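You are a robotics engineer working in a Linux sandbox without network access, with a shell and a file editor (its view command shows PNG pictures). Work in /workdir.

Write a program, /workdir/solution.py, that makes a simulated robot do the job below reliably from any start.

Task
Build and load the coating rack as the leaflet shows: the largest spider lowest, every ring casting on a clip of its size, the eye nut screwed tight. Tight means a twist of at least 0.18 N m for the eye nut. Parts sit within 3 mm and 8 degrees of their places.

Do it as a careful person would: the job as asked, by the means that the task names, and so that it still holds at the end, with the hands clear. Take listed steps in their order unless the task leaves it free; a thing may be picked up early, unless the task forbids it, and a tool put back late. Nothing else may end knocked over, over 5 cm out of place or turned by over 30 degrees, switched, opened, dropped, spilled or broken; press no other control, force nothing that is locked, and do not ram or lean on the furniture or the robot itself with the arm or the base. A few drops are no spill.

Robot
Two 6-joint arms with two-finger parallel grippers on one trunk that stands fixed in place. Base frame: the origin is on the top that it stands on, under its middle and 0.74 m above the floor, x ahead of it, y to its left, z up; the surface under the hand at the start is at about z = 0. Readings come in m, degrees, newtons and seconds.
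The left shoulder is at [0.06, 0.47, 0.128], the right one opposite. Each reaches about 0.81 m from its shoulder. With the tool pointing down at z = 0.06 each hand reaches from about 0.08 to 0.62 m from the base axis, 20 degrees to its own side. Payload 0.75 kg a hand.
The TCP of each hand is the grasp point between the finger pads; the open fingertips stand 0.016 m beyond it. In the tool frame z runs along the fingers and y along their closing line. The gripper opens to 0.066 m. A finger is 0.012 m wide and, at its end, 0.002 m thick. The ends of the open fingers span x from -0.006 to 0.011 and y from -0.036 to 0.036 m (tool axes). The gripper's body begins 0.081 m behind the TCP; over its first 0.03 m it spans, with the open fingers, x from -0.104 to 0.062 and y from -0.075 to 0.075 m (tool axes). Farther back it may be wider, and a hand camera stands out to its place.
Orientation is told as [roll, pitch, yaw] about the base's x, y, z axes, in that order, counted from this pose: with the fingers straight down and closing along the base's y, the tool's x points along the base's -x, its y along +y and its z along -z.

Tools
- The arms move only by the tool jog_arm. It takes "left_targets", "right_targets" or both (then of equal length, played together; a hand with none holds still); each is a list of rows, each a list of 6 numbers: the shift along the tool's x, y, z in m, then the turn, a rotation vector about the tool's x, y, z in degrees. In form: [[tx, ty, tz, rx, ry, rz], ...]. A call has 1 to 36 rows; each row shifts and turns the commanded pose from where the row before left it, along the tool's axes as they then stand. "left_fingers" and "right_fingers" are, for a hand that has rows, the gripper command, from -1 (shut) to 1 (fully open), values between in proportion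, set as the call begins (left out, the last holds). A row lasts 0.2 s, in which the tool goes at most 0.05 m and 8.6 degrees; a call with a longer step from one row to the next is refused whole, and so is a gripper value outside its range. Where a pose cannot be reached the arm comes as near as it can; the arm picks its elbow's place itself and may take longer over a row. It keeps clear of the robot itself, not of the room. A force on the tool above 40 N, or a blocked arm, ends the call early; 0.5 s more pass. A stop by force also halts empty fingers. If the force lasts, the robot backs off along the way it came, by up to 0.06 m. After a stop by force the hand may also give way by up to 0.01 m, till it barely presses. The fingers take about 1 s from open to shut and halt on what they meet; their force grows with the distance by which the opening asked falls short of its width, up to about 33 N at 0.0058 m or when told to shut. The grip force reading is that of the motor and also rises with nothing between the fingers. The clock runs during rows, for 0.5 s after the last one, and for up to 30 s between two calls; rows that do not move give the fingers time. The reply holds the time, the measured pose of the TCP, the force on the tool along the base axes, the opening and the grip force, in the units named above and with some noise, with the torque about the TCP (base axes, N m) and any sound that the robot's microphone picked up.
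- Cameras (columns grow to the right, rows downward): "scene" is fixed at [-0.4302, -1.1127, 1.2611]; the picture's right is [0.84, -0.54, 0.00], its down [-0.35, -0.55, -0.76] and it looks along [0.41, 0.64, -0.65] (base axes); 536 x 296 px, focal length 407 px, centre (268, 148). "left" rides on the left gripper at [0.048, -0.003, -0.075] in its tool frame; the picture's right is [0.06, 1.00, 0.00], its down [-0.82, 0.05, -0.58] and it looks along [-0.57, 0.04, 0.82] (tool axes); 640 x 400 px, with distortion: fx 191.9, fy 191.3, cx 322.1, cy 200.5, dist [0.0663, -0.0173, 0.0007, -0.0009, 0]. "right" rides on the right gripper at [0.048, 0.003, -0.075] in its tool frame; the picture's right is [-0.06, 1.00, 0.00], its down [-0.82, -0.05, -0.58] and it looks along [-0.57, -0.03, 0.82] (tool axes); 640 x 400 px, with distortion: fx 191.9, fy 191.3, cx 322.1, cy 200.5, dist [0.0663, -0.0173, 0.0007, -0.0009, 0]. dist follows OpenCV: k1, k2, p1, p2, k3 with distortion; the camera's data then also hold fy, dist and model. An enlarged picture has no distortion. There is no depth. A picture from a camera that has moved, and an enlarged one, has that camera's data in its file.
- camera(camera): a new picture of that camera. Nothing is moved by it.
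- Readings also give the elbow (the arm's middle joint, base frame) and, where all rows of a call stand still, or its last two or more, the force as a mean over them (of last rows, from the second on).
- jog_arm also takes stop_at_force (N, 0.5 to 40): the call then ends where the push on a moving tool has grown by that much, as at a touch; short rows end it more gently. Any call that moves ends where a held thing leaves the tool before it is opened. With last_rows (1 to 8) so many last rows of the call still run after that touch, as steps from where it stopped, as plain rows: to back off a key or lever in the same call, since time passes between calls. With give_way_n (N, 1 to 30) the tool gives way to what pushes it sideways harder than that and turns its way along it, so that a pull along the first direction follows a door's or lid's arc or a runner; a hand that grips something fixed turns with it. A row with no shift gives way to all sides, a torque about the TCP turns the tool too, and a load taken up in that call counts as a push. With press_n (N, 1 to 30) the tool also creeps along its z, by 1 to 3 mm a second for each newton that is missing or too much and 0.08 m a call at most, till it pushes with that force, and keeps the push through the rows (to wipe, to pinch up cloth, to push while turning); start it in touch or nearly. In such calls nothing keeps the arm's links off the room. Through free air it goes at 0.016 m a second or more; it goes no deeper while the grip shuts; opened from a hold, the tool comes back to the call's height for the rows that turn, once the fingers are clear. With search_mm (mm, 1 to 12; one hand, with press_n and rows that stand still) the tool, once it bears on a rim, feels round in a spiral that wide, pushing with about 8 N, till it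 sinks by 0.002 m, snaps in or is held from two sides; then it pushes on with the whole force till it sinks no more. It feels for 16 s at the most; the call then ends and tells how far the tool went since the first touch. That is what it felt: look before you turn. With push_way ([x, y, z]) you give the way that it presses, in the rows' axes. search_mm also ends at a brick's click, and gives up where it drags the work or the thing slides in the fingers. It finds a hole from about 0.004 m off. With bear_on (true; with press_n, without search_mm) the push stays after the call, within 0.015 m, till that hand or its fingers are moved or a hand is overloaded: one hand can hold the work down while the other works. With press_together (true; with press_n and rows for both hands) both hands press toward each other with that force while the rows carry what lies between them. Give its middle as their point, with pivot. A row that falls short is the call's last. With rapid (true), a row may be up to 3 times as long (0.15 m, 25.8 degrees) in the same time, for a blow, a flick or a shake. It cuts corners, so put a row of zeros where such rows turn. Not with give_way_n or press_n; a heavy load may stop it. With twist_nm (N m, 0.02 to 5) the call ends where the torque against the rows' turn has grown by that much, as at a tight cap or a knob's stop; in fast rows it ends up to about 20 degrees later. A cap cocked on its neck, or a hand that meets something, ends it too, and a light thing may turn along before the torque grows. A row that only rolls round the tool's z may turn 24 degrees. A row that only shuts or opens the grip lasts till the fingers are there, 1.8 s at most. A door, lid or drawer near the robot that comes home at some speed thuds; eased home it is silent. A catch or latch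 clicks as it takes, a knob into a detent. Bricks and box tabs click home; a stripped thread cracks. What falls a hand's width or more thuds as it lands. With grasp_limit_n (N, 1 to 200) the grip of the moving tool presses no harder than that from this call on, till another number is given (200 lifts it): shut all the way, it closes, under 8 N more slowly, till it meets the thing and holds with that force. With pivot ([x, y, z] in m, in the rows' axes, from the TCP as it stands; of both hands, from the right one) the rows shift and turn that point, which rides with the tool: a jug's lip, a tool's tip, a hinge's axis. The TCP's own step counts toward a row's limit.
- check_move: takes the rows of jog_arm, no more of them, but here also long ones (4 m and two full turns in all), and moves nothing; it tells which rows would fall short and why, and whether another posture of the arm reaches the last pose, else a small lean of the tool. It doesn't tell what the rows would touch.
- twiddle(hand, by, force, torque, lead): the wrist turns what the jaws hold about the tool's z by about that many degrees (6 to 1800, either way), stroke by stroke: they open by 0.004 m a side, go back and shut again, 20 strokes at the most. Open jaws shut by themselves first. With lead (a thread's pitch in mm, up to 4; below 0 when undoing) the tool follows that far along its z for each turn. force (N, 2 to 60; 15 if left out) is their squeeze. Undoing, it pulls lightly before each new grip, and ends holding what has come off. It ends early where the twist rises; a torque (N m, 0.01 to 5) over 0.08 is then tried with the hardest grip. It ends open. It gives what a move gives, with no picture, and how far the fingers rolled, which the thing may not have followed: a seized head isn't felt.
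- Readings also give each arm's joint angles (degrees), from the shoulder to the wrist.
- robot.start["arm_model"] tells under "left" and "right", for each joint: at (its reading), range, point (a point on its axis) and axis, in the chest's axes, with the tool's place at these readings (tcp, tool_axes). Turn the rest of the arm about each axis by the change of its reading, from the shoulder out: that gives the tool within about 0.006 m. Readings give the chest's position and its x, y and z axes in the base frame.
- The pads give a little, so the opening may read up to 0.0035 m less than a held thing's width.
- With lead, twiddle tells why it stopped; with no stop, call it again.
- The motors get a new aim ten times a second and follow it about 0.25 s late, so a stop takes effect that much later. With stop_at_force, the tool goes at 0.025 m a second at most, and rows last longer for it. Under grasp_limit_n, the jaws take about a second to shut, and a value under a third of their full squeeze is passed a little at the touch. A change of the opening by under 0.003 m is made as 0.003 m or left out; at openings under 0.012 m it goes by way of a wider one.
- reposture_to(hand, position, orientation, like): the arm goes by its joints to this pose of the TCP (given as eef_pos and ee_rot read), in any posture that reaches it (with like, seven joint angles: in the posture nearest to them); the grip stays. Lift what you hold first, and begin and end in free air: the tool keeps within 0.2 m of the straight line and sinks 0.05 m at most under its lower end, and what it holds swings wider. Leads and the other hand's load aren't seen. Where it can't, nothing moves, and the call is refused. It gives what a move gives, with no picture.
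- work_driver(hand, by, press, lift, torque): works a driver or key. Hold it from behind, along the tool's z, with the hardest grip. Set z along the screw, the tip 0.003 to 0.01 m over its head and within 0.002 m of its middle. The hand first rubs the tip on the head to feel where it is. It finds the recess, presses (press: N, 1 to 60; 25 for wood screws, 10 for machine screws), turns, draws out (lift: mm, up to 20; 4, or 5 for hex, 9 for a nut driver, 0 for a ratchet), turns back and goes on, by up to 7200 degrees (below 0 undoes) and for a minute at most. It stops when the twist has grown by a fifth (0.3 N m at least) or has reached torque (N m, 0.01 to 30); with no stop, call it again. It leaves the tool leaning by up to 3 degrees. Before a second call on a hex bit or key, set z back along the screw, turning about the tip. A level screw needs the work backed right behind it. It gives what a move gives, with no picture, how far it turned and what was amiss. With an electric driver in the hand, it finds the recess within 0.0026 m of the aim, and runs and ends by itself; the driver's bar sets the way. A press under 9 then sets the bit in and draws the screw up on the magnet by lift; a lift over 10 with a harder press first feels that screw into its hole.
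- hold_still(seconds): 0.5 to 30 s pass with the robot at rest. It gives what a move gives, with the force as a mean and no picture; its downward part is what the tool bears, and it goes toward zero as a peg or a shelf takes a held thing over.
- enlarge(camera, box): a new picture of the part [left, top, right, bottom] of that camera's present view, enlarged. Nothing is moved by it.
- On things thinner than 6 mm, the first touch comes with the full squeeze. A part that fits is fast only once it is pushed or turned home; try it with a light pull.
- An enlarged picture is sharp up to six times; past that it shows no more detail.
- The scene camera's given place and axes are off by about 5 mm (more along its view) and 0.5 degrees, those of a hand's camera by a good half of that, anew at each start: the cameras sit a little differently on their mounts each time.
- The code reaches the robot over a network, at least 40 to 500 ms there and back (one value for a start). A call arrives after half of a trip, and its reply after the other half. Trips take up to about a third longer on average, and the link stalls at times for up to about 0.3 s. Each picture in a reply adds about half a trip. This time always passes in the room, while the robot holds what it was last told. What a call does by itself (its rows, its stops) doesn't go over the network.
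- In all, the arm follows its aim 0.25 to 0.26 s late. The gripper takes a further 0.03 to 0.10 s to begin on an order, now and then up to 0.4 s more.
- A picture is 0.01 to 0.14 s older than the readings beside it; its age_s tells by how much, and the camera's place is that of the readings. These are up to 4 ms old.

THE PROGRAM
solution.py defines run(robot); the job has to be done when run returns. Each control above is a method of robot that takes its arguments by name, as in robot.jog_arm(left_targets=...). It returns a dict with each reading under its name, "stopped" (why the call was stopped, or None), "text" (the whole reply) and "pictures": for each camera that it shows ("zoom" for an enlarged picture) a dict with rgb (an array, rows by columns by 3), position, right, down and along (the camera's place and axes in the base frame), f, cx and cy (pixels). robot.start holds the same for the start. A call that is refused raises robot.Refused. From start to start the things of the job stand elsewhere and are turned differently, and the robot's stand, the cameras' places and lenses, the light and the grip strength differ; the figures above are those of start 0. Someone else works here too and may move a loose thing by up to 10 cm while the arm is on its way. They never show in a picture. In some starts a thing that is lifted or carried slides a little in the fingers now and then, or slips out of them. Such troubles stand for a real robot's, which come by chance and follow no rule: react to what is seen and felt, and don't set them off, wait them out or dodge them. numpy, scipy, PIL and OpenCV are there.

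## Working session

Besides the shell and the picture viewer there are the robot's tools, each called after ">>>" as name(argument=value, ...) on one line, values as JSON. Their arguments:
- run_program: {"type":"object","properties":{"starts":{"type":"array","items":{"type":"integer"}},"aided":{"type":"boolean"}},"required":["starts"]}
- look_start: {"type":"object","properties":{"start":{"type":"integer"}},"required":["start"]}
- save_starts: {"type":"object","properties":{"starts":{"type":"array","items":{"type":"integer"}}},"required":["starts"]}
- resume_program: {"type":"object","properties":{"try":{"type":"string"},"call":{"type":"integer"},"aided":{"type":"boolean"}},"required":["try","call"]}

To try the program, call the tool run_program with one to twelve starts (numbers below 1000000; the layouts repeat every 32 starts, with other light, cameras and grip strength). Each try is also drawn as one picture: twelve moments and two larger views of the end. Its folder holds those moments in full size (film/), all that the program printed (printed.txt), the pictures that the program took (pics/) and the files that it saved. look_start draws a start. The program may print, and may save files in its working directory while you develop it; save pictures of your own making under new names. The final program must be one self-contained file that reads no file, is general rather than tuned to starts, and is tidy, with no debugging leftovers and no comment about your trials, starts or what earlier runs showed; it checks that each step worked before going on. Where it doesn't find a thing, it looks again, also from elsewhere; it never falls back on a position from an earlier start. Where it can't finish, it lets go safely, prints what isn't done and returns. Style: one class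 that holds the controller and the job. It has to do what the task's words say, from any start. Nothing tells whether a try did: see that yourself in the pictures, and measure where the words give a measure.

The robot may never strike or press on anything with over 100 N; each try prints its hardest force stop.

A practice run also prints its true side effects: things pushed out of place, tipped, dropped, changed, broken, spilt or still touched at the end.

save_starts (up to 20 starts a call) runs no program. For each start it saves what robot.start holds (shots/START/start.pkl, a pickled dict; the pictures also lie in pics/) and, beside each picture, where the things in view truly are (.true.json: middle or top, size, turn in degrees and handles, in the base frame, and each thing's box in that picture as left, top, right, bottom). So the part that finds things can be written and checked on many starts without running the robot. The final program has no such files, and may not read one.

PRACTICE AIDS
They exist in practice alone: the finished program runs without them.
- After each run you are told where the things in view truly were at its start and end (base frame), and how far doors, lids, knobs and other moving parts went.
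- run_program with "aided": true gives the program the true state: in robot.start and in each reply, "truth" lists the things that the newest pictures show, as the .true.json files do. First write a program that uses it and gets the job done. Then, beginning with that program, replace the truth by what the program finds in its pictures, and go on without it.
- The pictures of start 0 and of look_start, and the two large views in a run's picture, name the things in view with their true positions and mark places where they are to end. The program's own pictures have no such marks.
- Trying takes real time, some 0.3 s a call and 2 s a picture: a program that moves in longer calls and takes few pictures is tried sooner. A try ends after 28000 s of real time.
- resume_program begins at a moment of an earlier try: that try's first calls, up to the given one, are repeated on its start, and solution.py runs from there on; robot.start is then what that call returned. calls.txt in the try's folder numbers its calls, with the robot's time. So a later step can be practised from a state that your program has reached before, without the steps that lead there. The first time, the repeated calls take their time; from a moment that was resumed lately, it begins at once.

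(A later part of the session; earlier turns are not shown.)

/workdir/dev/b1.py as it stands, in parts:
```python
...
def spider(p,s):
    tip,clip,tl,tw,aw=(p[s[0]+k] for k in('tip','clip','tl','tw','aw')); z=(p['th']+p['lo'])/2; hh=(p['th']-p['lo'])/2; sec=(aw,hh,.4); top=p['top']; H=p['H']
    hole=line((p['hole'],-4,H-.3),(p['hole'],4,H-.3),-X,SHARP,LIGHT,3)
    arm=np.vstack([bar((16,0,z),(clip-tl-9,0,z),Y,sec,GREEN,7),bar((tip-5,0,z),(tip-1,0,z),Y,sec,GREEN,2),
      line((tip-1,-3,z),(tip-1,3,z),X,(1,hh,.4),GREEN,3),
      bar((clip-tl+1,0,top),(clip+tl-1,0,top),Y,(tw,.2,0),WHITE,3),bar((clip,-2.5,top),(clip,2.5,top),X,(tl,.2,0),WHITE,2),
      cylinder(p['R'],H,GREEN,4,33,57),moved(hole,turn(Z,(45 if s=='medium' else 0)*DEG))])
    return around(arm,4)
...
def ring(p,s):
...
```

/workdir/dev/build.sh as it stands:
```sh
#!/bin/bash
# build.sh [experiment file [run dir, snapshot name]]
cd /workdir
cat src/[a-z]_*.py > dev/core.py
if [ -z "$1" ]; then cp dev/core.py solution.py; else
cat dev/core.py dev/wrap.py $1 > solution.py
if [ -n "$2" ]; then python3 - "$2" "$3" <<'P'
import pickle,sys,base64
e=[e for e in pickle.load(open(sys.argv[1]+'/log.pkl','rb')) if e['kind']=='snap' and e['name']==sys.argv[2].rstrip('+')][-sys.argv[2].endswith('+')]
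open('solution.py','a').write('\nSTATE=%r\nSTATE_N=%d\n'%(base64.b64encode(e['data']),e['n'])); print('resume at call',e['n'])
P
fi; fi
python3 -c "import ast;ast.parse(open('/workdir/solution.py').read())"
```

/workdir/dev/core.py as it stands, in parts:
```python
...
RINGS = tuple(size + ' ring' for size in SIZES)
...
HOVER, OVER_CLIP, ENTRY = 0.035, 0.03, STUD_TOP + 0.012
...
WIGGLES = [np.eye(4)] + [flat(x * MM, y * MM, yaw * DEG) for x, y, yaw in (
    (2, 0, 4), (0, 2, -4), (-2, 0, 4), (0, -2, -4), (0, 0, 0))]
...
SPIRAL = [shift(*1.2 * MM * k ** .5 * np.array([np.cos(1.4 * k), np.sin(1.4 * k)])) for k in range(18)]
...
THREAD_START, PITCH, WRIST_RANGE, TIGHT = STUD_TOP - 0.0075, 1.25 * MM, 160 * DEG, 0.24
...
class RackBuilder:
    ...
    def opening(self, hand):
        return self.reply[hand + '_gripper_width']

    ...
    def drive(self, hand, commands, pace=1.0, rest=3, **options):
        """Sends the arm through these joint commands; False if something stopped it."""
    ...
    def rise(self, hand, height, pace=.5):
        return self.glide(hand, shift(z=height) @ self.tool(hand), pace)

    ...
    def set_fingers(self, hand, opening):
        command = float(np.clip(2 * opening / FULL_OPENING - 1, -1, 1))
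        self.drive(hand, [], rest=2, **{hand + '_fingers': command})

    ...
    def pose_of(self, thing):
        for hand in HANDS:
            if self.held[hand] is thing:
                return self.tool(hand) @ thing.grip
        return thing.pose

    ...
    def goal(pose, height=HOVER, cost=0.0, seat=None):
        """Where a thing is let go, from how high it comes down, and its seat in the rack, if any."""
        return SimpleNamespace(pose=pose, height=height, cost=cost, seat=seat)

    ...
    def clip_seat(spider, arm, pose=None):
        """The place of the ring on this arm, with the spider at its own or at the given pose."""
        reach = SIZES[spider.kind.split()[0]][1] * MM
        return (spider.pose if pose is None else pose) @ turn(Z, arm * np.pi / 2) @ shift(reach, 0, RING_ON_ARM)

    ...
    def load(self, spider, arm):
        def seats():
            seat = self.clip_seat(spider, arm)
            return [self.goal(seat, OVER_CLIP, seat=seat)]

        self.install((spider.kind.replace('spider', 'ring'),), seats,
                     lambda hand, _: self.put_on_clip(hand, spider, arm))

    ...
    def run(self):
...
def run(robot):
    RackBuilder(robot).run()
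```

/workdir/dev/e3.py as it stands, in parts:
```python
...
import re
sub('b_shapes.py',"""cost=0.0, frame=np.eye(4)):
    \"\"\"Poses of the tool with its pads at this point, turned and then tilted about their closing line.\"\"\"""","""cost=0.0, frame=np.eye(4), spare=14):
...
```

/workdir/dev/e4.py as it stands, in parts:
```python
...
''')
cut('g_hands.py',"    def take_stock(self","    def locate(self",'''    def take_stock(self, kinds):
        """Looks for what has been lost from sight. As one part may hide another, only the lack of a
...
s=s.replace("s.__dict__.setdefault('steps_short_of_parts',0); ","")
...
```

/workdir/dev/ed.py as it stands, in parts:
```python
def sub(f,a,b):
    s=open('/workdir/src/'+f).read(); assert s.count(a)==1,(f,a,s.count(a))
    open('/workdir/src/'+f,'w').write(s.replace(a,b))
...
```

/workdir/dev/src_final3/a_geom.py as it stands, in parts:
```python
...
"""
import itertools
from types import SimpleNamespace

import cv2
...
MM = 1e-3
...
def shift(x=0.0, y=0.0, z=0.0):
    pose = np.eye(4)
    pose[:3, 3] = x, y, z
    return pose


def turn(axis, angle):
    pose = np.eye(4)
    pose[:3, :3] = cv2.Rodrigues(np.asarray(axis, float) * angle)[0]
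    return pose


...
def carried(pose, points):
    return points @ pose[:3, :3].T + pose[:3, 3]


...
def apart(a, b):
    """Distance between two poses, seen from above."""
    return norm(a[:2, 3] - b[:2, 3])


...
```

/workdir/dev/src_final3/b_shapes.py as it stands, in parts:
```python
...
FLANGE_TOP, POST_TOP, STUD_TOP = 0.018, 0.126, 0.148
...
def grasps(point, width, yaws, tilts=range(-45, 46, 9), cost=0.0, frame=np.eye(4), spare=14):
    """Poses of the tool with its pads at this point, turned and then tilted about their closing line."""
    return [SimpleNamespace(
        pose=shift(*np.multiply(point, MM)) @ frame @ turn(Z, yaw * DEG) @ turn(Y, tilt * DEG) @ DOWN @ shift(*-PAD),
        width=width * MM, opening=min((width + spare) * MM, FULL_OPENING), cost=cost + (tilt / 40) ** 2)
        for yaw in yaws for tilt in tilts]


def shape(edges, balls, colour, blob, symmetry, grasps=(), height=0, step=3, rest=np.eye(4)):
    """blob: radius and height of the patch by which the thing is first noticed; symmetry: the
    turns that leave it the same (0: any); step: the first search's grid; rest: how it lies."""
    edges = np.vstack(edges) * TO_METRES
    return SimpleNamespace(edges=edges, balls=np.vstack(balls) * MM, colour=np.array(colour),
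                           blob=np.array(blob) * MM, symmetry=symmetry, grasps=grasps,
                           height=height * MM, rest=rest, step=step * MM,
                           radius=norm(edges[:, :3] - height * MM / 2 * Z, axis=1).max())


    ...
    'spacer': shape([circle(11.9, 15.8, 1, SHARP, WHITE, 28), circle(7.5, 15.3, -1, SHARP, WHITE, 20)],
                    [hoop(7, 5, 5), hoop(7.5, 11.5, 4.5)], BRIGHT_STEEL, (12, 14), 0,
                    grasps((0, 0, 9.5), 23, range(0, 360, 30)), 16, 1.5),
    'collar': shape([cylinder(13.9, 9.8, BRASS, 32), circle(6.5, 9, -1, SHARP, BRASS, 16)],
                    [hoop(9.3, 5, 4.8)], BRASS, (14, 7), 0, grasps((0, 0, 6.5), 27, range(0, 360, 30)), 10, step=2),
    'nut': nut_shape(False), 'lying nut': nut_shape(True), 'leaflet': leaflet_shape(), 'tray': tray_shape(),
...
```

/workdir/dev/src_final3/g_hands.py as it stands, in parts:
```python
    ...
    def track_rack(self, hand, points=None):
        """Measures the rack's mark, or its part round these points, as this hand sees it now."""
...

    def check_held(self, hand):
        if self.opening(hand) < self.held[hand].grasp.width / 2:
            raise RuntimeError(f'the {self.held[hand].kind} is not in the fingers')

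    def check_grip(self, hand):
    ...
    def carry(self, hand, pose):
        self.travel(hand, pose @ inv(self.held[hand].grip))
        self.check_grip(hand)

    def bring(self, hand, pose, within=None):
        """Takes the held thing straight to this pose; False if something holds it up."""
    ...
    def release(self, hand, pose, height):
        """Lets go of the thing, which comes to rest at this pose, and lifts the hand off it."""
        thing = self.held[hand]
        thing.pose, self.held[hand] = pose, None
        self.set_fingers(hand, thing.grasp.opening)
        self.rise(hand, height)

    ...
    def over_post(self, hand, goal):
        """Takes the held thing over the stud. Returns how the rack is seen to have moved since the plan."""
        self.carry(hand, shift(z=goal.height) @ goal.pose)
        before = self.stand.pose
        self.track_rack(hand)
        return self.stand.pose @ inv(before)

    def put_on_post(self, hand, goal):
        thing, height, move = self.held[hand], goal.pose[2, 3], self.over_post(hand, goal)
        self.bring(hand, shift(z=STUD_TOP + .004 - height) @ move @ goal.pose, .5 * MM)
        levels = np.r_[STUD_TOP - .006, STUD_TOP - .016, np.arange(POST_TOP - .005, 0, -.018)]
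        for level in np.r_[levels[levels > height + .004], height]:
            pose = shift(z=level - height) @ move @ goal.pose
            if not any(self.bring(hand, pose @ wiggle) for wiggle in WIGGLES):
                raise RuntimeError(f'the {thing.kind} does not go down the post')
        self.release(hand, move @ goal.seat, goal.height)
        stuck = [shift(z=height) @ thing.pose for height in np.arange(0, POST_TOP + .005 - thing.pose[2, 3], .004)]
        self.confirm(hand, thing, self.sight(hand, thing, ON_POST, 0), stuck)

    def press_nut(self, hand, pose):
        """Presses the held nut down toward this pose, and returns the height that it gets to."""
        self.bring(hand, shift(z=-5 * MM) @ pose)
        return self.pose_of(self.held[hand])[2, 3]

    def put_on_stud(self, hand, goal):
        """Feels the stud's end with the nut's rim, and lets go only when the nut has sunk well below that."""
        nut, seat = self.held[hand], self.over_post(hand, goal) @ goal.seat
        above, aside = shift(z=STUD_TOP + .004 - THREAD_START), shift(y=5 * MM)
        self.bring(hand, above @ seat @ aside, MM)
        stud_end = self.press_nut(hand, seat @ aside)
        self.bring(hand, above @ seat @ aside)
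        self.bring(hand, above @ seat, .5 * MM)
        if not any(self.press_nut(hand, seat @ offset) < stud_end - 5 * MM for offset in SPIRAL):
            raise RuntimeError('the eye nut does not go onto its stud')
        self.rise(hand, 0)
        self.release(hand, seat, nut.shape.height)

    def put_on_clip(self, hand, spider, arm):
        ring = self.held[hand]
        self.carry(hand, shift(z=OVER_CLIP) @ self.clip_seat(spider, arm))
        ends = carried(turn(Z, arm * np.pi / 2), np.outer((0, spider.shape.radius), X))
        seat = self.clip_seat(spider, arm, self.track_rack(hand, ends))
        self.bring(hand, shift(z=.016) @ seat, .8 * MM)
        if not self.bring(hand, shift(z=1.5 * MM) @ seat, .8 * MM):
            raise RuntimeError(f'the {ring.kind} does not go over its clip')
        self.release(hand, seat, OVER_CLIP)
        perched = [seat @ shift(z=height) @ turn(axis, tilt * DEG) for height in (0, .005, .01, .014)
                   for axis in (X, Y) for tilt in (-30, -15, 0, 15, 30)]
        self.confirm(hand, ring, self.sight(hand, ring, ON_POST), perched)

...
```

```bash
cd /workdir/dev; cat ed.py; cat > /tmp/e.py <<'E'
from ed import *
sub('b_shapes.py','''def shape(edges, balls, colour''','''def sleeve_grasps(height, width):
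    """Grasps from all round; the steep ones are a last resort, for tight corners."""
    return (grasps(height * Z, width, range(0, 360, 30))
            + grasps(height * Z, width, range(0, 360, 15), (-63, -54, -45, 45, 54, 63), 5))


def shape(edges, balls, colour''')
sub('b_shapes.py','''BRIGHT_STEEL, (12, 14), 0,
                    grasps((0, 0, 9.5), 23, range(0, 360, 30)), 16, 1.5),''','''BRIGHT_STEEL, (12, 14), 0,
                    sleeve_grasps(9.5, 23), 16, 1.5),''')
sub('b_shapes.py','grasps((0, 0, 6.5), 27, range(0, 360, 30))','sleeve_grasps(6.5, 27)')
sub('a_geom.py','import itertools\n','import itertools\nfrom contextlib import contextmanager\n')
sub('g_hands.py','''    def check_held(self, hand):
        if self.opening(hand) < self.held[hand].grasp.width / 2:
            raise RuntimeError(f'the {self.held[hand].kind} is not in the fingers')
''','''    def holds(self, hand):
        return self.opening(hand) >= self.held[hand].grasp.width / 2

    def check_held(self, hand):
        if not self.holds(hand):
            raise RuntimeError(f'the {self.held[hand].kind} is not in the fingers')

    @contextmanager
    def heading_for(self, hand, seat):
        """Steps that simply end if the held thing slips out over its seat: it may have dropped into place."""
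        try:
            yield
        except RuntimeError:
            if self.holds(hand) or apart(self.pose_of(self.held[hand]), seat) > .02:
                raise
            print(f'The {self.held[hand].kind} slipped out over its seat.')
''')
sub('g_hands.py','''        thing, height, move = self.held[hand], goal.pose[2, 3], self.over_post(hand, goal)
        self.bring(hand, shift(z=STUD_TOP + .004 - height) @ move @ goal.pose, .5 * MM)
        levels = np.r_[STUD_TOP - .006, STUD_TOP - .016, np.arange(POST_TOP - .005, 0, -.018)]
        for level in np.r_[levels[levels > height + .004], height]:
            pose = shift(z=level - height) @ move @ goal.pose
            if not any(self.bring(hand, pose @ wiggle) for wiggle in WIGGLES):
                raise RuntimeError(f'the {thing.kind} does not go down the post')
        self.release(hand, move @ goal.seat, goal.height)
''','''        thing, height, move = self.held[hand], goal.pose[2, 3], np.eye(4)
        levels = np.r_[STUD_TOP - .006, STUD_TOP - .016, np.arange(POST_TOP - .005, 0, -.018)]
        with self.heading_for(hand, goal.seat):
            move = self.over_post(hand, goal)
            self.bring(hand, shift(z=STUD_TOP + .004 - height) @ move @ goal.pose, .5 * MM)
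            for level in np.r_[levels[levels > height + .004], height]:
                pose = shift(z=level - height) @ move @ goal.pose
                if not any(self.bring(hand, pose @ wiggle) for wiggle in WIGGLES):
                    raise RuntimeError(f'the {thing.kind} does not go down the post')
        self.release(hand, move @ goal.seat, goal.height)
''')
sub('g_hands.py','''        ring = self.held[hand]
        self.carry(hand, shift(z=OVER_CLIP) @ self.clip_seat(spider, arm))
        ends = carried(turn(Z, arm * np.pi / 2), np.outer((0, spider.shape.radius), X))
        seat = self.clip_seat(spider, arm, self.track_rack(hand, ends))
        self.bring(hand, shift(z=.016) @ seat, .8 * MM)
        if not self.bring(hand, shift(z=1.5 * MM) @ seat, .8 * MM):
            raise RuntimeError(f'the {ring.kind} does not go over its clip')
''','''        ring, seat = self.held[hand], self.clip_seat(spider, arm)
        ends = carried(turn(Z, arm * np.pi / 2), np.outer((0, spider.shape.radius), X))
        with self.heading_for(hand, seat):
            self.carry(hand, shift(z=OVER_CLIP) @ seat)
            seat = self.clip_seat(spider, arm, self.track_rack(hand, ends))
            self.bring(hand, shift(z=.016) @ seat, .8 * MM)
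            if not self.bring(hand, shift(z=1.5 * MM) @ seat, .8 * MM):
                raise RuntimeError(f'the {ring.kind} does not go over its clip')
''')
E
python /tmp/e.py; cat ../src/h_nut.py; cat drop1.py drop2.py drop3.py | head -80
```

```text
def sub(f,a,b):
    s=open('/workdir/src/'+f).read(); assert s.count(a)==1,(f,a,s.count(a))
    open('/workdir/src/'+f,'w').write(s.replace(a,b))
def cut(f,a,b,new):
    s=open('/workdir/src/'+f).read(); i=s.index(a); j=s.index(b,i) if b else len(s)
    open('/workdir/src/'+f,'w').write(s[:i]+new+s[j:])

    # ------------------------------------------------------------ screwing

    @staticmethod
    def wrist_angle(hand, pose):
        """The last joint's angle, counted clockwise as seen from above."""
        return SENSE[hand] * solve_joints(hand, pose)[5]

    def over_eye(self, hand, nut, angle):
        """The tool's pose on the nut's axis, with the wrist at this angle."""
        pose = shift(*nut.pose[:3, 3]) @ ON_EYE
        return pose @ turn(Z, angle - self.wrist_angle(hand, pose))

    def roll(self, hand, angle, push):
        """Turns the wrist; the hand gives way sideways and tends to this downward push. Returns the twist felt."""
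        give = np.clip(.3 * (self.reply[hand + '_wrist_force'] - push * Z), -2, 2) * MM
        poses = [shift(*share * give) @ self.aim[hand] @ turn(Z, share * angle)
                 for share in np.linspace(0, 1, int(angle / (7 * DEG)) + 2)[1:]]
        self.drive(hand, [solve_joints(hand, pose) for pose in poses], rest=2)
        return self.reply[hand + '_torque'][2]

    def stroke(self, hand, running, step):
        """One clockwise stroke; True if the nut is tight then. Once it resists, the steps are small and
        the hand bears down harder, so that the stand doesn't turn along.
        running: the twists felt so far while it ran freely."""
        felt = [0.0] * 7
        while np.median(felt[-7:]) < TIGHT and len(felt) < 65:
            left = WRIST_RANGE - self.wrist_angle(hand, self.reading(hand))
            if left < 3 * DEG:
                break
            angle, push = (2 * DEG, 15) if max(felt[-2:]) > .35 * TIGHT else (step, 9)
            twist = self.roll(hand, min(left, angle), push)
            felt.append(twist - np.median(running or [twist]))
            if felt[-1] < .35 * TIGHT:
                running.append(twist)
        self.rise(hand, 0)
        return np.median(felt[-7:]) >= TIGHT

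    def grip_eye(self, hand, nut, angle):
        """Rolls the open hand back to this wrist angle, grips the eye by its flats and bears down on it.
        The rack is measured before and after that half turn, so that the camera's errors cancel."""
        before = self.track_rack(hand)
        for part in np.linspace(self.wrist_angle(hand, self.tool(hand)), angle, 3):
            self.glide(hand, self.over_eye(hand, nut, part), pace=1)
        after = self.track_rack(hand)
        if apart(before, after) < .008:
            self.move_rack(self.rack_mark(), shift(*(before - after)[:3, 3] / 2) @ after)
        self.settle(hand, self.over_eye(hand, nut, angle), .7 * MM, 5)
        self.set_fingers(hand, 0)
        if self.opening(hand) < 2.5 * MM:
            self.forget(nut)
            raise RuntimeError('the eye nut is not on its stud')
        self.rise(hand, -5 * MM)

    def grip_angle(self, hand, nut):
        """The wrist's angle at which the fingers meet the eye's flats with the longest way to turn."""
        return (self.wrist_angle(hand, nut.pose @ ON_EYE) + WRIST_RANGE) % np.pi - WRIST_RANGE

    def screw_down(self, hand, nut):
        """Runs the nut down in half turns until it is tight."""
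        self.park(OTHER[hand])
        self.set_fingers(hand, FULL_OPENING)
        self.travel(hand, self.over_eye(hand, nut, min(self.grip_angle(hand, nut) + np.pi, WRIST_RANGE)))
        running = []
        for _ in range(16):
            angle, way_left = self.grip_angle(hand, nut), nut.pose[2, 3] - self.stack_height()
            try:
                self.grip_eye(hand, nut, angle)
                tight = self.stroke(hand, running, (20 if way_left > 1.6 * PITCH else 8) * DEG)
                turned = self.wrist_angle(hand, self.tool(hand)) - angle
            finally:
                self.set_fingers(hand, FULL_OPENING)
            nut.pose = nut.pose @ flat(0, 0, -turned, -min(way_left, PITCH * turned / (2 * np.pi)))
            if tight and nut.pose[2, 3] > (THREAD_START + self.stack_height()) / 2:
                raise RuntimeError('the eye nut jams before it is down')
            if tight:
                return
        raise RuntimeError('the eye nut does not get tight')
def experiment(b):
    rng=np.random.default_rng(5); tray=b.all_of('tray')[0]
    rings=sorted(b.loose(RINGS),key=lambda t:carried(inv(tray.pose),t.pose[:3,3])[1])
    spots=[(-.07,-.09),(0.0,-.11),(.07,-.08),(-.07,-.025),(0.0,-.04),(.07,-.01),(-.06,.04),(.01,.02),(.07,.05)]
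    for k,t in enumerate(rings[:9]):
        w=b.ways_to(t,[b.goal(t.pose)],b.all_grasps(t),b.obstacles(t))
        if not w: continue
        w=w[0]
        try:
            b.pick(w.hand,t,w.grasp)
            p=carried(tray.pose,np.r_[spots[k],rng.uniform(.06,.16)])
            b.travel(w.hand,flat(p[0],p[1],yaw_of(b.tool(w.hand)@DOWN)+rng.uniform(-1,1),p[2])@turn(Y,rng.uniform(-.4,.4))@DOWN)
            b.held[w.hand]=None; b.set_fingers(w.hand,.06); b.things=[o for o in b.things if o is not t]
        except RuntimeError as e: print(e); b.held[w.hand]=None; b.set_fingers(w.hand,.06); b.rise(w.hand,.04)
    b.snap('dropped')
    for off in ((0,0),(-.05,-.1)):
        b.overlook('left',tray.pose[:2,3]+off); b.photograph('left')
        for x in (-.06,.06):
            for y in (-.07,.05): b.photograph('left',carried(tray.pose,np.array([(x-.05,y-.07,0),(x+.05,y+.07,0)])))
    for t in b.robot.truth: print(t['name'],t.get('centre'),t['yaw'],t['tilt'])
def experiment(b):
    rng=np.random.default_rng(int(abs(b.robot.start['left_eef_pos'][0])*1e4)); last=[-1]; left=[3]
    class R(Dev):
        def take_stock(s,kinds):
            if s.robot.n>1400: raise RuntimeError('too long')
            super().take_stock(kinds)
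        def pick(s,hand,thing,grasp):
            super().pick(hand,thing,grasp)
            n=sum(t.fitted for t in s.things)
            if thing.kind in RINGS and n>last[0] and n>=2 and hand=='left' and left[0]:
                last[0]=n
                if rng.random()<.65: return
                left[0]-=1
                tray=s.all_of('tray')[0]; T=s.tool(hand)
                for _ in range(50):
                    p=T[:3,3]+rng.uniform(0,.6)*(s.stand.pose[:3,3]-T[:3,3])+rng.normal(0,.015,3); p[2]=rng.uniform(.07,.2)
                    G=shift(*(p-T[:3,3]))@T
                    if reach_left(hand,G)>.01 and room_around(hand,G,.05,s.obstacles())>.02: break
                s.travel(hand,G); s.set_fingers(hand,.06); s.set_fingers(hand,0)
                print('[%d DROP]'%(s.robot.n),end=' ')
                raise RuntimeError('')
    b.__class__=R
    b.run()
def experiment(b):
    rng=np.random.default_rng(int(abs(b.robot.start['left_eef_pos'][0])*1e4)); done=set(); arm=[False]
    class R(Dev):
        def load(s,*a): pass
        def take_stock(s,kinds):
            if s.robot.n>1300: raise RuntimeError('too long')
            super().take_stock(kinds)
        def carry(s,hand,pose):
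            n=sum(t.fitted for t in s.things)
            arm[0]=n not in done
            super().carry(hand,pose)
        def follow(s,hand,path,**k):
            if arm[0] and s.held[hand]:
                arm[0]=False; done.add(sum(t.fitted for t in s.things))
                path=list(path); m=max(1,int(rng.uniform(.1,.9)*len(path)))
                super().follow(hand,path[:m],rest=0); s.set_fingers(hand,.06); s.set_fingers(hand,0)
                print('[%d DROP %s]'%(s.robot.n,(s.tool(hand)[:3,3]*1e3).round()),end=' ')
                s.note('drop',thing=s.held[hand].kind)
                return False
            return super().follow(hand,path,**k)
    b.__class__=R
    b.run()Traceback (most recent call last):
  File "/tmp/e.py", line 1, in <module>
    from ed import *
ModuleNotFoundError: No module named 'ed'
```

```bash
cd /workdir/dev; cp /tmp/e.py s4.py; cat >> s4.py <<'E'
sub('g_hands.py','''        nut, seat = self.held[hand], self.over_post(hand, goal) @ goal.seat
        above, aside = shift(z=STUD_TOP + .004 - THREAD_START), shift(y=5 * MM)
        self.bring(hand, above @ seat @ aside, MM)
        stud_end = self.press_nut(hand, seat @ aside)
        self.bring(hand, above @ seat @ aside)
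        self.bring(hand, above @ seat, .5 * MM)
        if not any(self.press_nut(hand, seat @ offset) < stud_end - 5 * MM for offset in SPIRAL):
            raise RuntimeError('the eye nut does not go onto its stud')
        self.rise(hand, 0)
''','''        nut, seat = self.held[hand], goal.seat
        above, aside = shift(z=STUD_TOP + .004 - THREAD_START), shift(y=5 * MM)
        with self.heading_for(hand, seat):
            seat = self.over_post(hand, goal) @ seat
            self.bring(hand, above @ seat @ aside, MM)
            stud_end = self.press_nut(hand, seat @ aside)
            self.bring(hand, above @ seat @ aside)
            self.bring(hand, above @ seat, .5 * MM)
            if not any(self.press_nut(hand, seat @ offset) < stud_end - 5 * MM for offset in SPIRAL):
                raise RuntimeError('the eye nut does not go onto its stud')
            self.rise(hand, 0)
''')
E
python s4.py; cat > s5.py <<'E'
import pickle,glob,collections,numpy as np,sys
d=collections.defaultdict(list)
for f in sorted(glob.glob('/workdir/runs/05[059]_*/log.pkl')):
    L=pickle.load(open(f,'rb')); last=None; hand=None
    for e in L:
        if e['kind']=='call': last=e
        if e['kind']=='note' and e['what']=='plan': hand=e['hand']; kind=e['thing']; 
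        if e['kind']=='call' and hand and e['kw'].get(hand+'_fingers')==-1: closed=True
        if e['kind']=='note' and e['what']=='grip': d[e['thing']].append(last['r'][hand+'_gripper_width']*1e3)
for k,v in d.items():
    v=np.array(v); u,c=np.unique(v.round(),return_counts=True); print(k,dict(zip(u.astype(int).tolist(),c.tolist())))
E
python s5.py
```

```text
spacer {21: 44, 22: 119, 23: 104}
large spider {23: 6, 24: 66}
large ring {34: 339, 52: 2}
medium spider {23: 19, 24: 72}
medium ring {29: 14, 30: 314}
small spider {23: 22, 24: 52}
small ring {25: 185, 26: 125}
collar {25: 27, 26: 24, 27: 41}
nut {20: 19, 21: 59}
lying nut {21: 2, 22: 2, 35: 64}
```

```bash
cd /workdir/dev; cat > s4.py <<'E'
from ed import *
sub('g_hands.py','''        return self.opening(hand) >= self.held[hand].grasp.width / 2
''','''        width = self.held[hand].grasp.width
        return width - self.opening(hand) < min(6 * MM, width / 2)
''')
E
python s4.py; cat > drop4.py <<'E'
def experiment(b):
    rng=np.random.default_rng(int(abs(b.robot.start['left_eef_pos'][0])*1e4)); done=set(); count=[99]
    class R(Dev):
        def load(s,spider,arm):
            if arm in (0,2): super().load(spider,arm)
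        def take_stock(s,kinds):
            if s.robot.n>1800: raise RuntimeError('too long')
            super().take_stock(kinds)
        def track_rack(s,hand,*a):
            n=sum(t.fitted for t in s.things)
            if s.held[hand] and n not in done:
                done.add(n); count[0]=rng.integers(0,2 if s.held[hand].kind in RINGS else 5)
            return super().track_rack(hand,*a)
        def bring(s,hand,*a):
            count[0]-=1
            if count[0]==-1:
                s.set_fingers(hand,s.held[hand].grasp.opening); s.drive(hand,[],rest=3); s.set_fingers(hand,0)
                print('[%d DROP z%.0f w%.1f]'%(s.robot.n,s.pose_of(s.held[hand])[2,3]*1e3,s.opening(hand)*1e3),end=' ')
                s.check_held(hand)
            return super().bring(hand,*a)
        def release(s,*a): count[0]=-5; super().release(*a)
    b.__class__=R
    b.run()
E
./build.sh /workdir/dev/drop4.py
```

```text
(no output)
```

>>> run_program(starts=[347,343,201], aided=true)

```text
start 347: the program ran to its end; ended at 1661 s after 750 calls; force stops 0; side effects: none; picture: runs/066_start347/film.png
truly, at the start (base frame, m): spacer middle [0.49, -0.573, 0.008], turned 170.0 degrees; large spider middle [0.285, -0.375, 0.01], turned -45.0 degrees; large ring casting middle [0.188, 0.293, 0.023], turned -8.0 degrees; large ring casting middle [0.179, 0.227, 0.023], turned -8.0 degrees; large ring casting middle [0.169, 0.162, 0.023], turned -8.0 degrees; large ring casting middle [0.16, 0.097, 0.023], turned -8.0 degrees; spacer middle [0.395, -0.533, 0.008], turned -90.0 degrees; medium spider middle [0.244, -0.586, 0.01], turned -49.0 degrees; medium ring casting middle [0.265, 0.281, 0.023], turned -8.0 degrees; medium ring casting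 middle [0.256, 0.216, 0.023], turned -8.0 degrees; medium ring casting middle [0.246, 0.151, 0.023], turned -8.0 degrees; medium ring casting middle [0.237, 0.085, 0.023], turned -8.0 degrees; spacer middle [0.629, -0.462, 0.008], turned 56.0 degrees; small spider middle [0.445, -0.355, 0.01], turned -45.0 degrees; small ring casting middle [0.332, 0.272, 0.023], turned -8.0 degrees; small ring casting middle [0.323, 0.206, 0.023], turned -8.0 degrees
truly, at the end (base frame, m): spacer middle [0.31, -0.139, 0.098], turned -2.0 degrees; large spider middle [0.31, -0.14, 0.044], turned 89.0 degrees; large ring casting middle [0.188, 0.293, 0.023], turned -8.0 degrees; large ring casting middle [0.179, 0.227, 0.023], turned -8.0 degrees; large ring casting middle [0.386, -0.139, 0.039], turned -2.0 degrees; large ring casting middle [0.235, -0.14, 0.039], turned 179.0 degrees; spacer middle [0.31, -0.139, 0.062], turned 105.0 degrees; medium spider middle [0.31, -0.14, 0.08], turned -47.0 degrees; medium ring casting middle [0.354, -0.096, 0.075], turned 44.0 degrees; medium ring casting middle [0.256, 0.216, 0.023], turned -8.0 degrees; medium ring casting middle [0.246, 0.151, 0.023], turned -8.0 degrees; medium ring casting middle [0.266, -0.182, 0.075], turned -137.0 degrees; spacer middle [0.31, -0.14, 0.026], turned 126.0 degrees; small spider middle [0.31, -0.14, 0.116], turned 175.0 degrees; small ring casting middle [0.36, -0.142, 0.111], turned -4.0 degrees; small ring casting middle [0.323, 0.206, 0.023], turned -8.0 degrees
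S Trying again: the fingers do not get down round the spacer.
 [108 put away]
S [137 DROP z118 w12.6] The spacer slipped out over its seat.
LS Trying again: the large spider is not where it was.
 [144 put away]
LS [167 DROP z156 w0.0] The large spider slipped out over its seat.
LR [189 DROP z61 w0.0] The large ring slipped out over its seat.
LR> LR [232 DROP z62 w0.0] The large ring slipped out over its seat.
S [258 DROP z139 w7.2] The spacer slipped out over its seat.
MS   # 275 jog_arm STOPPED stopped in row 5 (right hand): the held thing left the tool; the commanded pose is now the measured one []
Trying again: the right arm was stopped on its way.
 [275 put away]
MS [302 DROP z152 w0.0] The medium spider slipped out over its seat.
MR [323 DROP z99 w0.0] The medium ring slipped out over its seat.
MR> MR [363 DROP z98 w0.0] The medium ring slipped out over its seat.
S [384 DROP z152 w0.0] The spacer slipped out over its seat.
SS [410 DROP z152 w0.0] The small spider slipped out over its seat.
SR  [425 grip [ 5.1  0.9  1.6 -0.3  0.5 -0.6]]
[429 DROP z138 w0.0] The small ring slipped out over its seat.
 [432 unseen small ring]
Trying again: the small ring is not in its place.
 [438 put away]
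SR SR> SR [514 DROP z122 w0.0] The small ring slipped out over its seat.
C   # 529 jog_arm STOPPED stopped in row 15 (right hand): the held thing left the tool; the commanded pose is now the measured one []
Trying again: the right arm was stopped on its way.
 [529 put away]
C [556 DROP z158 w0.0] The collar slipped out over its seat.
LN> N <6.7 20N>[591 DROP z134 w19.0] <-5.7 0N>||||||19 17 19 24 30 30 33 30 base 0.03
Not done: 2 x large ring not fitted, 2 x medium ring not fitted, 2 x small ring not fitted.
cpu 131 calls 750

start 343: the program ran to its end; ended at 1721 s after 796 calls; force stops 0; side effects: none; picture: runs/066_start343/film.png
truly, at the start (base frame, m): spacer middle [0.407, -0.287, 0.008], turned -103.0 degrees; large spider middle [0.285, -0.175, 0.01], turned -45.0 degrees; large ring casting middle [0.213, 0.401, 0.023], turned 1.0 degrees; large ring casting middle [0.214, 0.335, 0.023], turned 1.0 degrees; large ring casting middle [0.214, 0.269, 0.023], turned 1.0 degrees; large ring casting middle [0.215, 0.203, 0.023], turned 1.0 degrees; spacer middle [0.644, -0.229, 0.008], turned 118.0 degrees; medium spider middle [0.239, -0.318, 0.01], turned -39.0 degrees; medium ring casting middle [0.291, 0.402, 0.023], turned 1.0 degrees; medium ring casting middle [0.292, 0.336, 0.023], turned 1.0 degrees; medium ring casting middle [0.292, 0.27, 0.023], turned 1.0 degrees; medium ring casting middle [0.293, 0.204, 0.023], turned 1.0 degrees; spacer middle [0.466, -0.443, 0.008], turned -150.0 degrees; small spider middle [0.445, -0.155, 0.01], turned -45.0 degrees; small ring casting middle [0.359, 0.403, 0.023], turned 1.0 degrees; small ring casting middle [0.36, 0.337, 0.023], turned 1.0 degrees
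truly, at the end (base frame, m): large spider middle [0.31, 0.06, 0.044], turned 92.0 degrees; large ring casting middle [0.213, 0.401, 0.023], turned 1.0 degrees; large ring casting middle [0.214, 0.335, 0.023], turned 1.0 degrees; large ring casting middle [0.315, -0.015, 0.039], turned -86.0 degrees; large ring casting middle [0.306, 0.135, 0.039], turned 92.0 degrees; medium spider middle [0.31, 0.06, 0.08], turned -135.0 degrees; medium ring casting middle [0.291, 0.402, 0.023], turned 1.0 degrees; medium ring casting middle [0.292, 0.336, 0.023], turned 1.0 degrees; medium ring casting middle [0.267, 0.015, 0.075], turned -136.0 degrees; spacer middle [0.31, 0.059, 0.026], turned 172.0 degrees; small spider middle [0.31, 0.06, 0.116], turned -90.0 degrees; small ring casting middle [0.309, 0.109, 0.111], turned 90.0 degrees; small ring casting middle [0.36, 0.337, 0.023], turned 1.0 degrees; small ring casting middle [0.311, 0.01, 0.111], turned -90.0 degrees; small ring casting middle [0.361, 0.205, 0.023], turned 1.0 degrees; brass collar middle [0.31, 0.059, 0.131], turned -134.0 degrees
100 aside:medium ring S [138 DROP z156 w0.0] The spacer slipped out over its seat.
LS [165 DROP z119 w9.9] The large spider slipped out over its seat.
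LR [188 DROP z51 w0.0] The large ring slipped out over its seat.
LR [212 DROP z54 w0.0] The large ring slipped out over its seat.
S [238 DROP z131 w7.2] The spacer slipped out over its seat.
MS [267 DROP z141 w0.0] The medium spider slipped out over its seat.
MR [291 DROP z86 w0.0] The medium ring slipped out over its seat.
MR [315 DROP z85 w0.0] The medium ring slipped out over its seat.
S [346 DROP z131 w7.2] The spacer slipped out over its seat.
SS   # 358 jog_arm STOPPED stopped in row 7 (right hand): the held thing left the tool; the commanded pose is now the measured one []
Trying again: the small spider is not in the fingers.
 [358 put away]
SS [386 DROP z158 w0.0] The small spider slipped out over its seat.
SR [409 DROP z140 w0.0] The small ring slipped out over its seat.
SR [428 DROP z138 w0.0] The small ring slipped out over its seat.
C N   # 472 jog_arm STOPPED stopped in row 13 (right hand): the held thing left the tool; the commanded pose is now the measured one []
Trying again: the right arm was stopped on its way.
 [472 put away]
While looking: could not find every nut or lying nut.
While looking: could not find every nut or lying nut.
While looking: could not find every nut or lying nut.
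Trying again: no further nut is to be found.
While looking: could not find every nut or lying nut.
While looking: could not find every nut or lying nut.
While looking: could not find every nut or lying nut.
Trying again: no further nut is to be found.
While looking: could not find every nut or lying nut.
While looking: could not find every nut or lying nut.
While looking: could not find every nut or lying nut.
Stopping: no further nut is to be found.
Not done: 2 x large ring not fitted, 2 x medium ring not fitted, 2 x small ring not fitted, eye nut not tight.
cpu 153 calls 796

start 201: the program ran to its end; ended at 1634 s after 735 calls; force stops 0; side effects: none; picture: runs/066_start201/film.png
truly, at the start (base frame, m): spacer middle [0.487, -0.295, 0.008], turned -115.0 degrees; large spider middle [0.285, -0.175, 0.01], turned -45.0 degrees; large ring casting middle [0.303, 0.463, 0.023], turned -18.0 degrees; large ring casting middle [0.282, 0.401, 0.023], turned -18.0 degrees; large ring casting middle [0.262, 0.338, 0.023], turned -18.0 degrees; large ring casting middle [0.241, 0.275, 0.023], turned -18.0 degrees; spacer middle [0.395, -0.333, 0.008], turned -90.0 degrees; medium spider middle [0.245, -0.368, 0.01], turned -42.0 degrees; medium ring casting middle [0.377, 0.439, 0.023], turned -18.0 degrees; medium ring casting middle [0.356, 0.376, 0.023], turned -18.0 degrees; medium ring casting middle [0.336, 0.314, 0.023], turned -18.0 degrees; medium ring casting middle [0.315, 0.251, 0.023], turned -18.0 degrees; spacer middle [0.366, -0.526, 0.008], turned 66.0 degrees; small spider middle [0.445, -0.155, 0.01], turned -45.0 degrees; small ring casting middle [0.441, 0.418, 0.023], turned -18.0 degrees; small ring casting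 middle [0.421, 0.355, 0.023], turned -18.0 degrees
truly, at the end (base frame, m): spacer middle [0.311, 0.059, 0.098], turned -20.0 degrees; large spider middle [0.311, 0.06, 0.044], turned 89.0 degrees; large ring casting middle [0.235, 0.059, 0.039], turned -180.0 degrees; large ring casting middle [0.386, 0.061, 0.039], turned -1.0 degrees; large ring casting middle [0.262, 0.338, 0.023], turned -18.0 degrees; large ring casting middle [0.241, 0.275, 0.023], turned -18.0 degrees; spacer middle [0.309, 0.06, 0.062], turned -19.0 degrees; medium spider middle [0.31, 0.06, 0.08], turned 130.0 degrees; medium ring casting middle [0.352, 0.013, 0.075], turned -50.0 degrees; medium ring casting middle [0.356, 0.376, 0.023], turned -18.0 degrees; medium ring casting middle [0.336, 0.314, 0.023], turned -18.0 degrees; medium ring casting middle [0.27, 0.106, 0.075], turned 129.0 degrees; spacer middle [0.311, 0.06, 0.026], turned 54.0 degrees; small spider middle [0.31, 0.06, 0.116], turned 0.0 degrees; small ring casting middle [0.441, 0.418, 0.023], turned -18.0 degrees; small ring casting middle [0.421, 0.355, 0.023], turned -18.0 degrees
97 aside:collar S [146 DROP z151 w0.0] The spacer slipped out over its seat.
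LS [166 DROP z159 w0.0] The large spider slipped out over its seat.
LR [194 DROP z64 w0.0] The large ring slipped out over its seat.
LR [214 DROP z63 w0.0] The large ring slipped out over its seat.
S [242 DROP z129 w7.2] The spacer slipped out over its seat.
MS [271 DROP z152 w0.0] The medium spider slipped out over its seat.
MR [294 DROP z101 w0.0] The medium ring slipped out over its seat.
MR [318 DROP z87 w0.0] The medium ring slipped out over its seat.
S [348 DROP z149 w0.0] The spacer slipped out over its seat.
SS [374 DROP z141 w0.0] The small spider slipped out over its seat.
SR [398 DROP z123 w0.0] The small ring slipped out over its seat.
SR [419 DROP z123 w0.0] The small ring slipped out over its seat.
C [443 DROP z132 w25.0] Trying again: the collar does not go down the post.
 [449 put away]
C LN> N  [514 find rack]
<5.2 8N>[525 DROP z146 w21.3] <4.6 5N><3.6 7N><2.6 7N><2.6 4N><2.6 5N><2.5 9N><2.5 2N><2.5 6N><2.6 4N><2.6 5N><2.6 3N><2.5 3N><2.4 3N><2.3 4N><2.3 3N><2.5 2N><2.4 3N><2.5 6N>Trying again: the eye nut does not go onto its stud.
 [551 put away]
N <5.1 4N><-3.2 1N>||||||19 24 27 27 34 34 41 36 base 0.04
Not done: 2 x large ring not fitted, 2 x medium ring not fitted, 2 x small ring not fitted.
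cpu 73 calls 735
```

```bash
cd /workdir/dev; cat mv.py; cat > s6.py <<'E'
from off import *
L=load(sys.argv[1])
a=int(sys.argv[2]); z=int(sys.argv[3]); name=sys.argv[4]
for e in L:
    if a<=e.get('n',0)<=z:
        if e['kind']=='pic':
            t=[t for t in e['truth'] if name in t['name']]
            print('pic',e['n'],e['pic']['hand'],e['cam'][:3,3],[(t['name'],t.get('centre'),t.get('yaw'),t.get('tilt')) for t in t])
        if e['kind']=='fit' and name in e['what']: print('   fit',e['what'],e['pose'][:3,3]*1e3,round(e['share'],2),e['count'])
        if e['kind']=='call' and (e['r']['stopped']): print('call',e['n'],e['r']['text'][:300],e['r']['right_eef_pos'])
E
python s6.py 066_start343 462 500 nut | head -90
```

```text
"""mv.py cols scale run:n,n run:a-b ... : pictures of several runs with their best fits"""
from v import *
cols,sc=int(sys.argv[1]),float(sys.argv[2]); ims=[]
for arg in sys.argv[3:]:
    run,spec=arg.split(':'); L=load(run); P={e['n']:e for e in L if e['kind']=='pic'}; F={}
    for e in L:
        if e['kind']=='fit': F.setdefault(e['n'],[]).append(e)
    ns=[]
    for part in spec.split(','):
        if '-' in part: a,b=map(int,part.split('-')); ns+=[n for n in P if a<=n<=b]
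        else: ns.append(int(part))
    for n in ns:
        im=picture(P[n])['rgb'][:,:,::-1]; im=cv2.copyMakeBorder(im,0,max(0,400-im.shape[0]),0,max(0,640-im.shape[1]),0)[:400,:640]
        im=cv2.resize(im,None,fx=sc,fy=sc,interpolation=cv2.INTER_AREA if sc<1 else cv2.INTER_CUBIC); txt=run.split('start')[-1]+':'+str(n)
        for f in sorted(F.get(n,[]),key=lambda f:-f['count'])[:1]:
            if f['uv'] is None: continue
            txt+=' %s %.2f %d'%(f['what'],f['share'],f['count'])
            for u,g in zip(f['uv'].astype(float),f['good']): cv2.circle(im,tuple(np.round((u+.5)*sc-.5).astype(int).tolist()),1,(0,0,255) if g else (255,255,0),-1)
        cv2.putText(im,txt,(4,14),0,0.5,(255,0,255),1); ims.append(im)
while len(ims)%cols: ims.append(ims[0]*0)
cv2.imwrite('/workdir/view/a.png',np.vstack([np.hstack(ims[i:i+cols]) for i in range(0,len(ims),cols)]))
pic 464 right [ 0.48 -0.34  0.14] []
   fit nut [ 479.51 -334.58    0.36] 0.98 43
pic 466 right [ 0.48 -0.34  0.12] []
   fit nut [ 479.97 -334.43    0.37] 0.96 43
call 472 time_s: 883.7
left_eef_pos: [0.2528, 0.4644, 0.2707]
left_ee_rot: [-2.4, -0.6, -0.5]
left_wrist_force: [0.6, -0.2, 0.0]
left_torque: [0.01, -0.01, 0.01]
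left_gripper_width: 0.04
left_finger_force: 0.0
left_joint angles: [-0.9, -31.1, 0.0, 110.6, 2.5, 100.0, -1.0]
left_elbow: [-0.044, 0.468, 0.416]
r [0.4791, -0.3282, 0.2154]
pic 479 right [ 0.34 -0.32  0.4 ] []
   fit nut [ 596.14 -636.97   -0.  ] 0.3 14
   fit lying nut [ 592.62 -617.72   13.6 ] 0.27 15
   fit nut [ 475.22 -640.5    -0.02] 0.39 19
   fit lying nut [ 476.24 -618.82   13.6 ] 0.36 20
   fit nut [ 338.09 -629.19    0.  ] 0.3 10
   fit lying nut [ 363.39 -644.89   13.6 ] 0.53 16
   fit nut [ 542.64 -400.11    0.  ] 0.36 14
   fit lying nut [ 558.26 -410.73   13.6 ] 0.23 13
   fit nut [ 394.13 -627.04   -0.  ] 0.29 13
   fit lying nut [ 397.97 -621.39   13.6 ] 0.32 18
   fit nut [ 523.88 -350.73    0.  ] 0.22 10
   fit lying nut [ 534.01 -332.51   13.6 ] 0.21 12
pic 481 right [ 0.25 -0.14  0.4 ] []
   fit nut [212.56 167.75  -0.  ] 0.36 8
   fit lying nut [208.83 169.77  13.6 ] 0.23 6
   fit nut [ 640.14 -329.72   -0.  ] 0.42 14
   fit lying nut [ 678.84 -327.1    13.6 ] 0.43 13
   fit nut [ 722.7 -208.3    0. ] 0.18 8
   fit lying nut [ 697.99 -202.45   13.6 ] 0.14 8
   fit nut [ 722.28 -175.45    0.  ] 0.16 7
   fit lying nut [ 697.62 -171.95   13.6 ] 0.14 8
   fit nut [ 161.5  -486.67    0.  ] 0.0 0
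   fit lying nut [ 164.62 -481.33   13.6 ] 0.4 6
pic 483 right [ 0.34 -0.33  0.4 ] []
   fit nut [ 604.55 -637.23   -0.  ] 0.53 8
   fit lying nut [ 620.34 -612.76   13.6 ] 0.46 11
   fit nut [ 493.07 -628.75   -0.  ] 0.3 14
   fit lying nut [ 475.39 -619.26   13.61] 0.36 20
   fit nut [ 334.47 -631.24   -0.  ] 0.21 9
   fit lying nut [ 357.77 -649.26   13.6 ] 0.27 9
   fit nut [ 543.08 -400.79    0.  ] 0.39 16
   fit lying nut [ 556.85 -411.22   13.6 ] 0.21 12
   fit nut [ 523.69 -351.17    0.  ] 0.23 10
   fit lying nut [ 534.51 -332.89   13.6 ] 0.2 11
   fit nut [ 723.56 -176.34   -0.  ] 0.18 6
   fit lying nut [ 753.05 -183.2    13.6 ] 0.08 2
pic 485 right [ 0.28 -0.39  0.39] []
   fit nut [ 222.3  -640.02   -0.  ] 0.36 16
   fit lying nut [ 216.08 -626.72   13.6 ] 0.21 12
   fit nut [ 292.18 -637.81   -0.01] 0.26 12
   fit lying nut [ 264.79 -643.66   13.6 ] 0.32 18
   fit nut [ 723.56 -458.47    0.  ] 0.14 6
   fit lying nut [ 728.39 -481.64   13.6 ] 0.16 9
   fit nut [ 722.74 -423.45    0.  ] 0.14 6
   fit lying nut [ 726.12 -402.42   13.6 ] 0.16 9
   fit nut [ 518.28 -347.13    0.  ] 0.22 11
   fit lying nut [ 530.93 -333.81   13.6 ] 0.27 15
   fit nut [ 540.4  -401.73   -0.01] 0.44 19
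   fit lying nut [ 545.05 -412.33   13.6 ] 0.23 13
pic 487 right [ 0.34 -0.25  0.4 ] []
   fit nut [ 607.38 -638.51    0.  ] 0.31 15
   fit lying nut [ 633.61 -641.46   13.59] 0.25 14
   fit nut [ 525.79 -349.29    0.01] 0.23 11
   fit lying nut [ 532.21 -383.51   13.59] 0.32 18
   fit nut [ 486.76 -639.64    0.01] 0.23 11
   fit lying nut [ 476.01 -616.97   13.59] 0.38 21
   fit nut [ 552.46 -390.69    0.  ] 0.25 10
   fit lying nut [ 590.26 -397.69   13.6 ] 0.3 17
   fit nut [ 724.48 -149.45    0.  ] 0.18 8
   fit lying nut [ 701.24 -147.42   13.6 ] 0.12 7
   fit nut [ 646.91 -380.62    0.  ] 0.27 12
   fit lying nut [ 661.63 -400.27   13.6 ] 0.27 15
pic 489 right [ 0.26 -0.15  0.4 ] []
   fit nut [ 524.61 -346.41    0.  ] 0.22 10
   fit lying nut [ 538.1  -382.81   13.6 ] 0.18 10
   fit nut [ 540.18 -381.97   -0.  ] 0.32 14
   fit lying nut [ 568.4  -398.12   13.58] 0.25 14
   fit nut [ 725.24 -159.31    0.  ] 0.17 8
   fit lying nut [ 700.65 -164.19   13.6 ] 0.16 9
   fit nut [341.89  17.08   0.  ] 0.14 5
   fit lying nut [361.64  31.64  13.6 ] 0.22 6
   fit nut [ 725.85 -183.22    0.  ] 0.11 4
   fit lying nut [ 700.26 -197.06   13.6 ] 0.16 6
   fit nut [ 618.35 -396.59    0.  ] 0.24 4
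   fit lying nut [ 601.58 -393.93   13.6 ] 0.17 4
```

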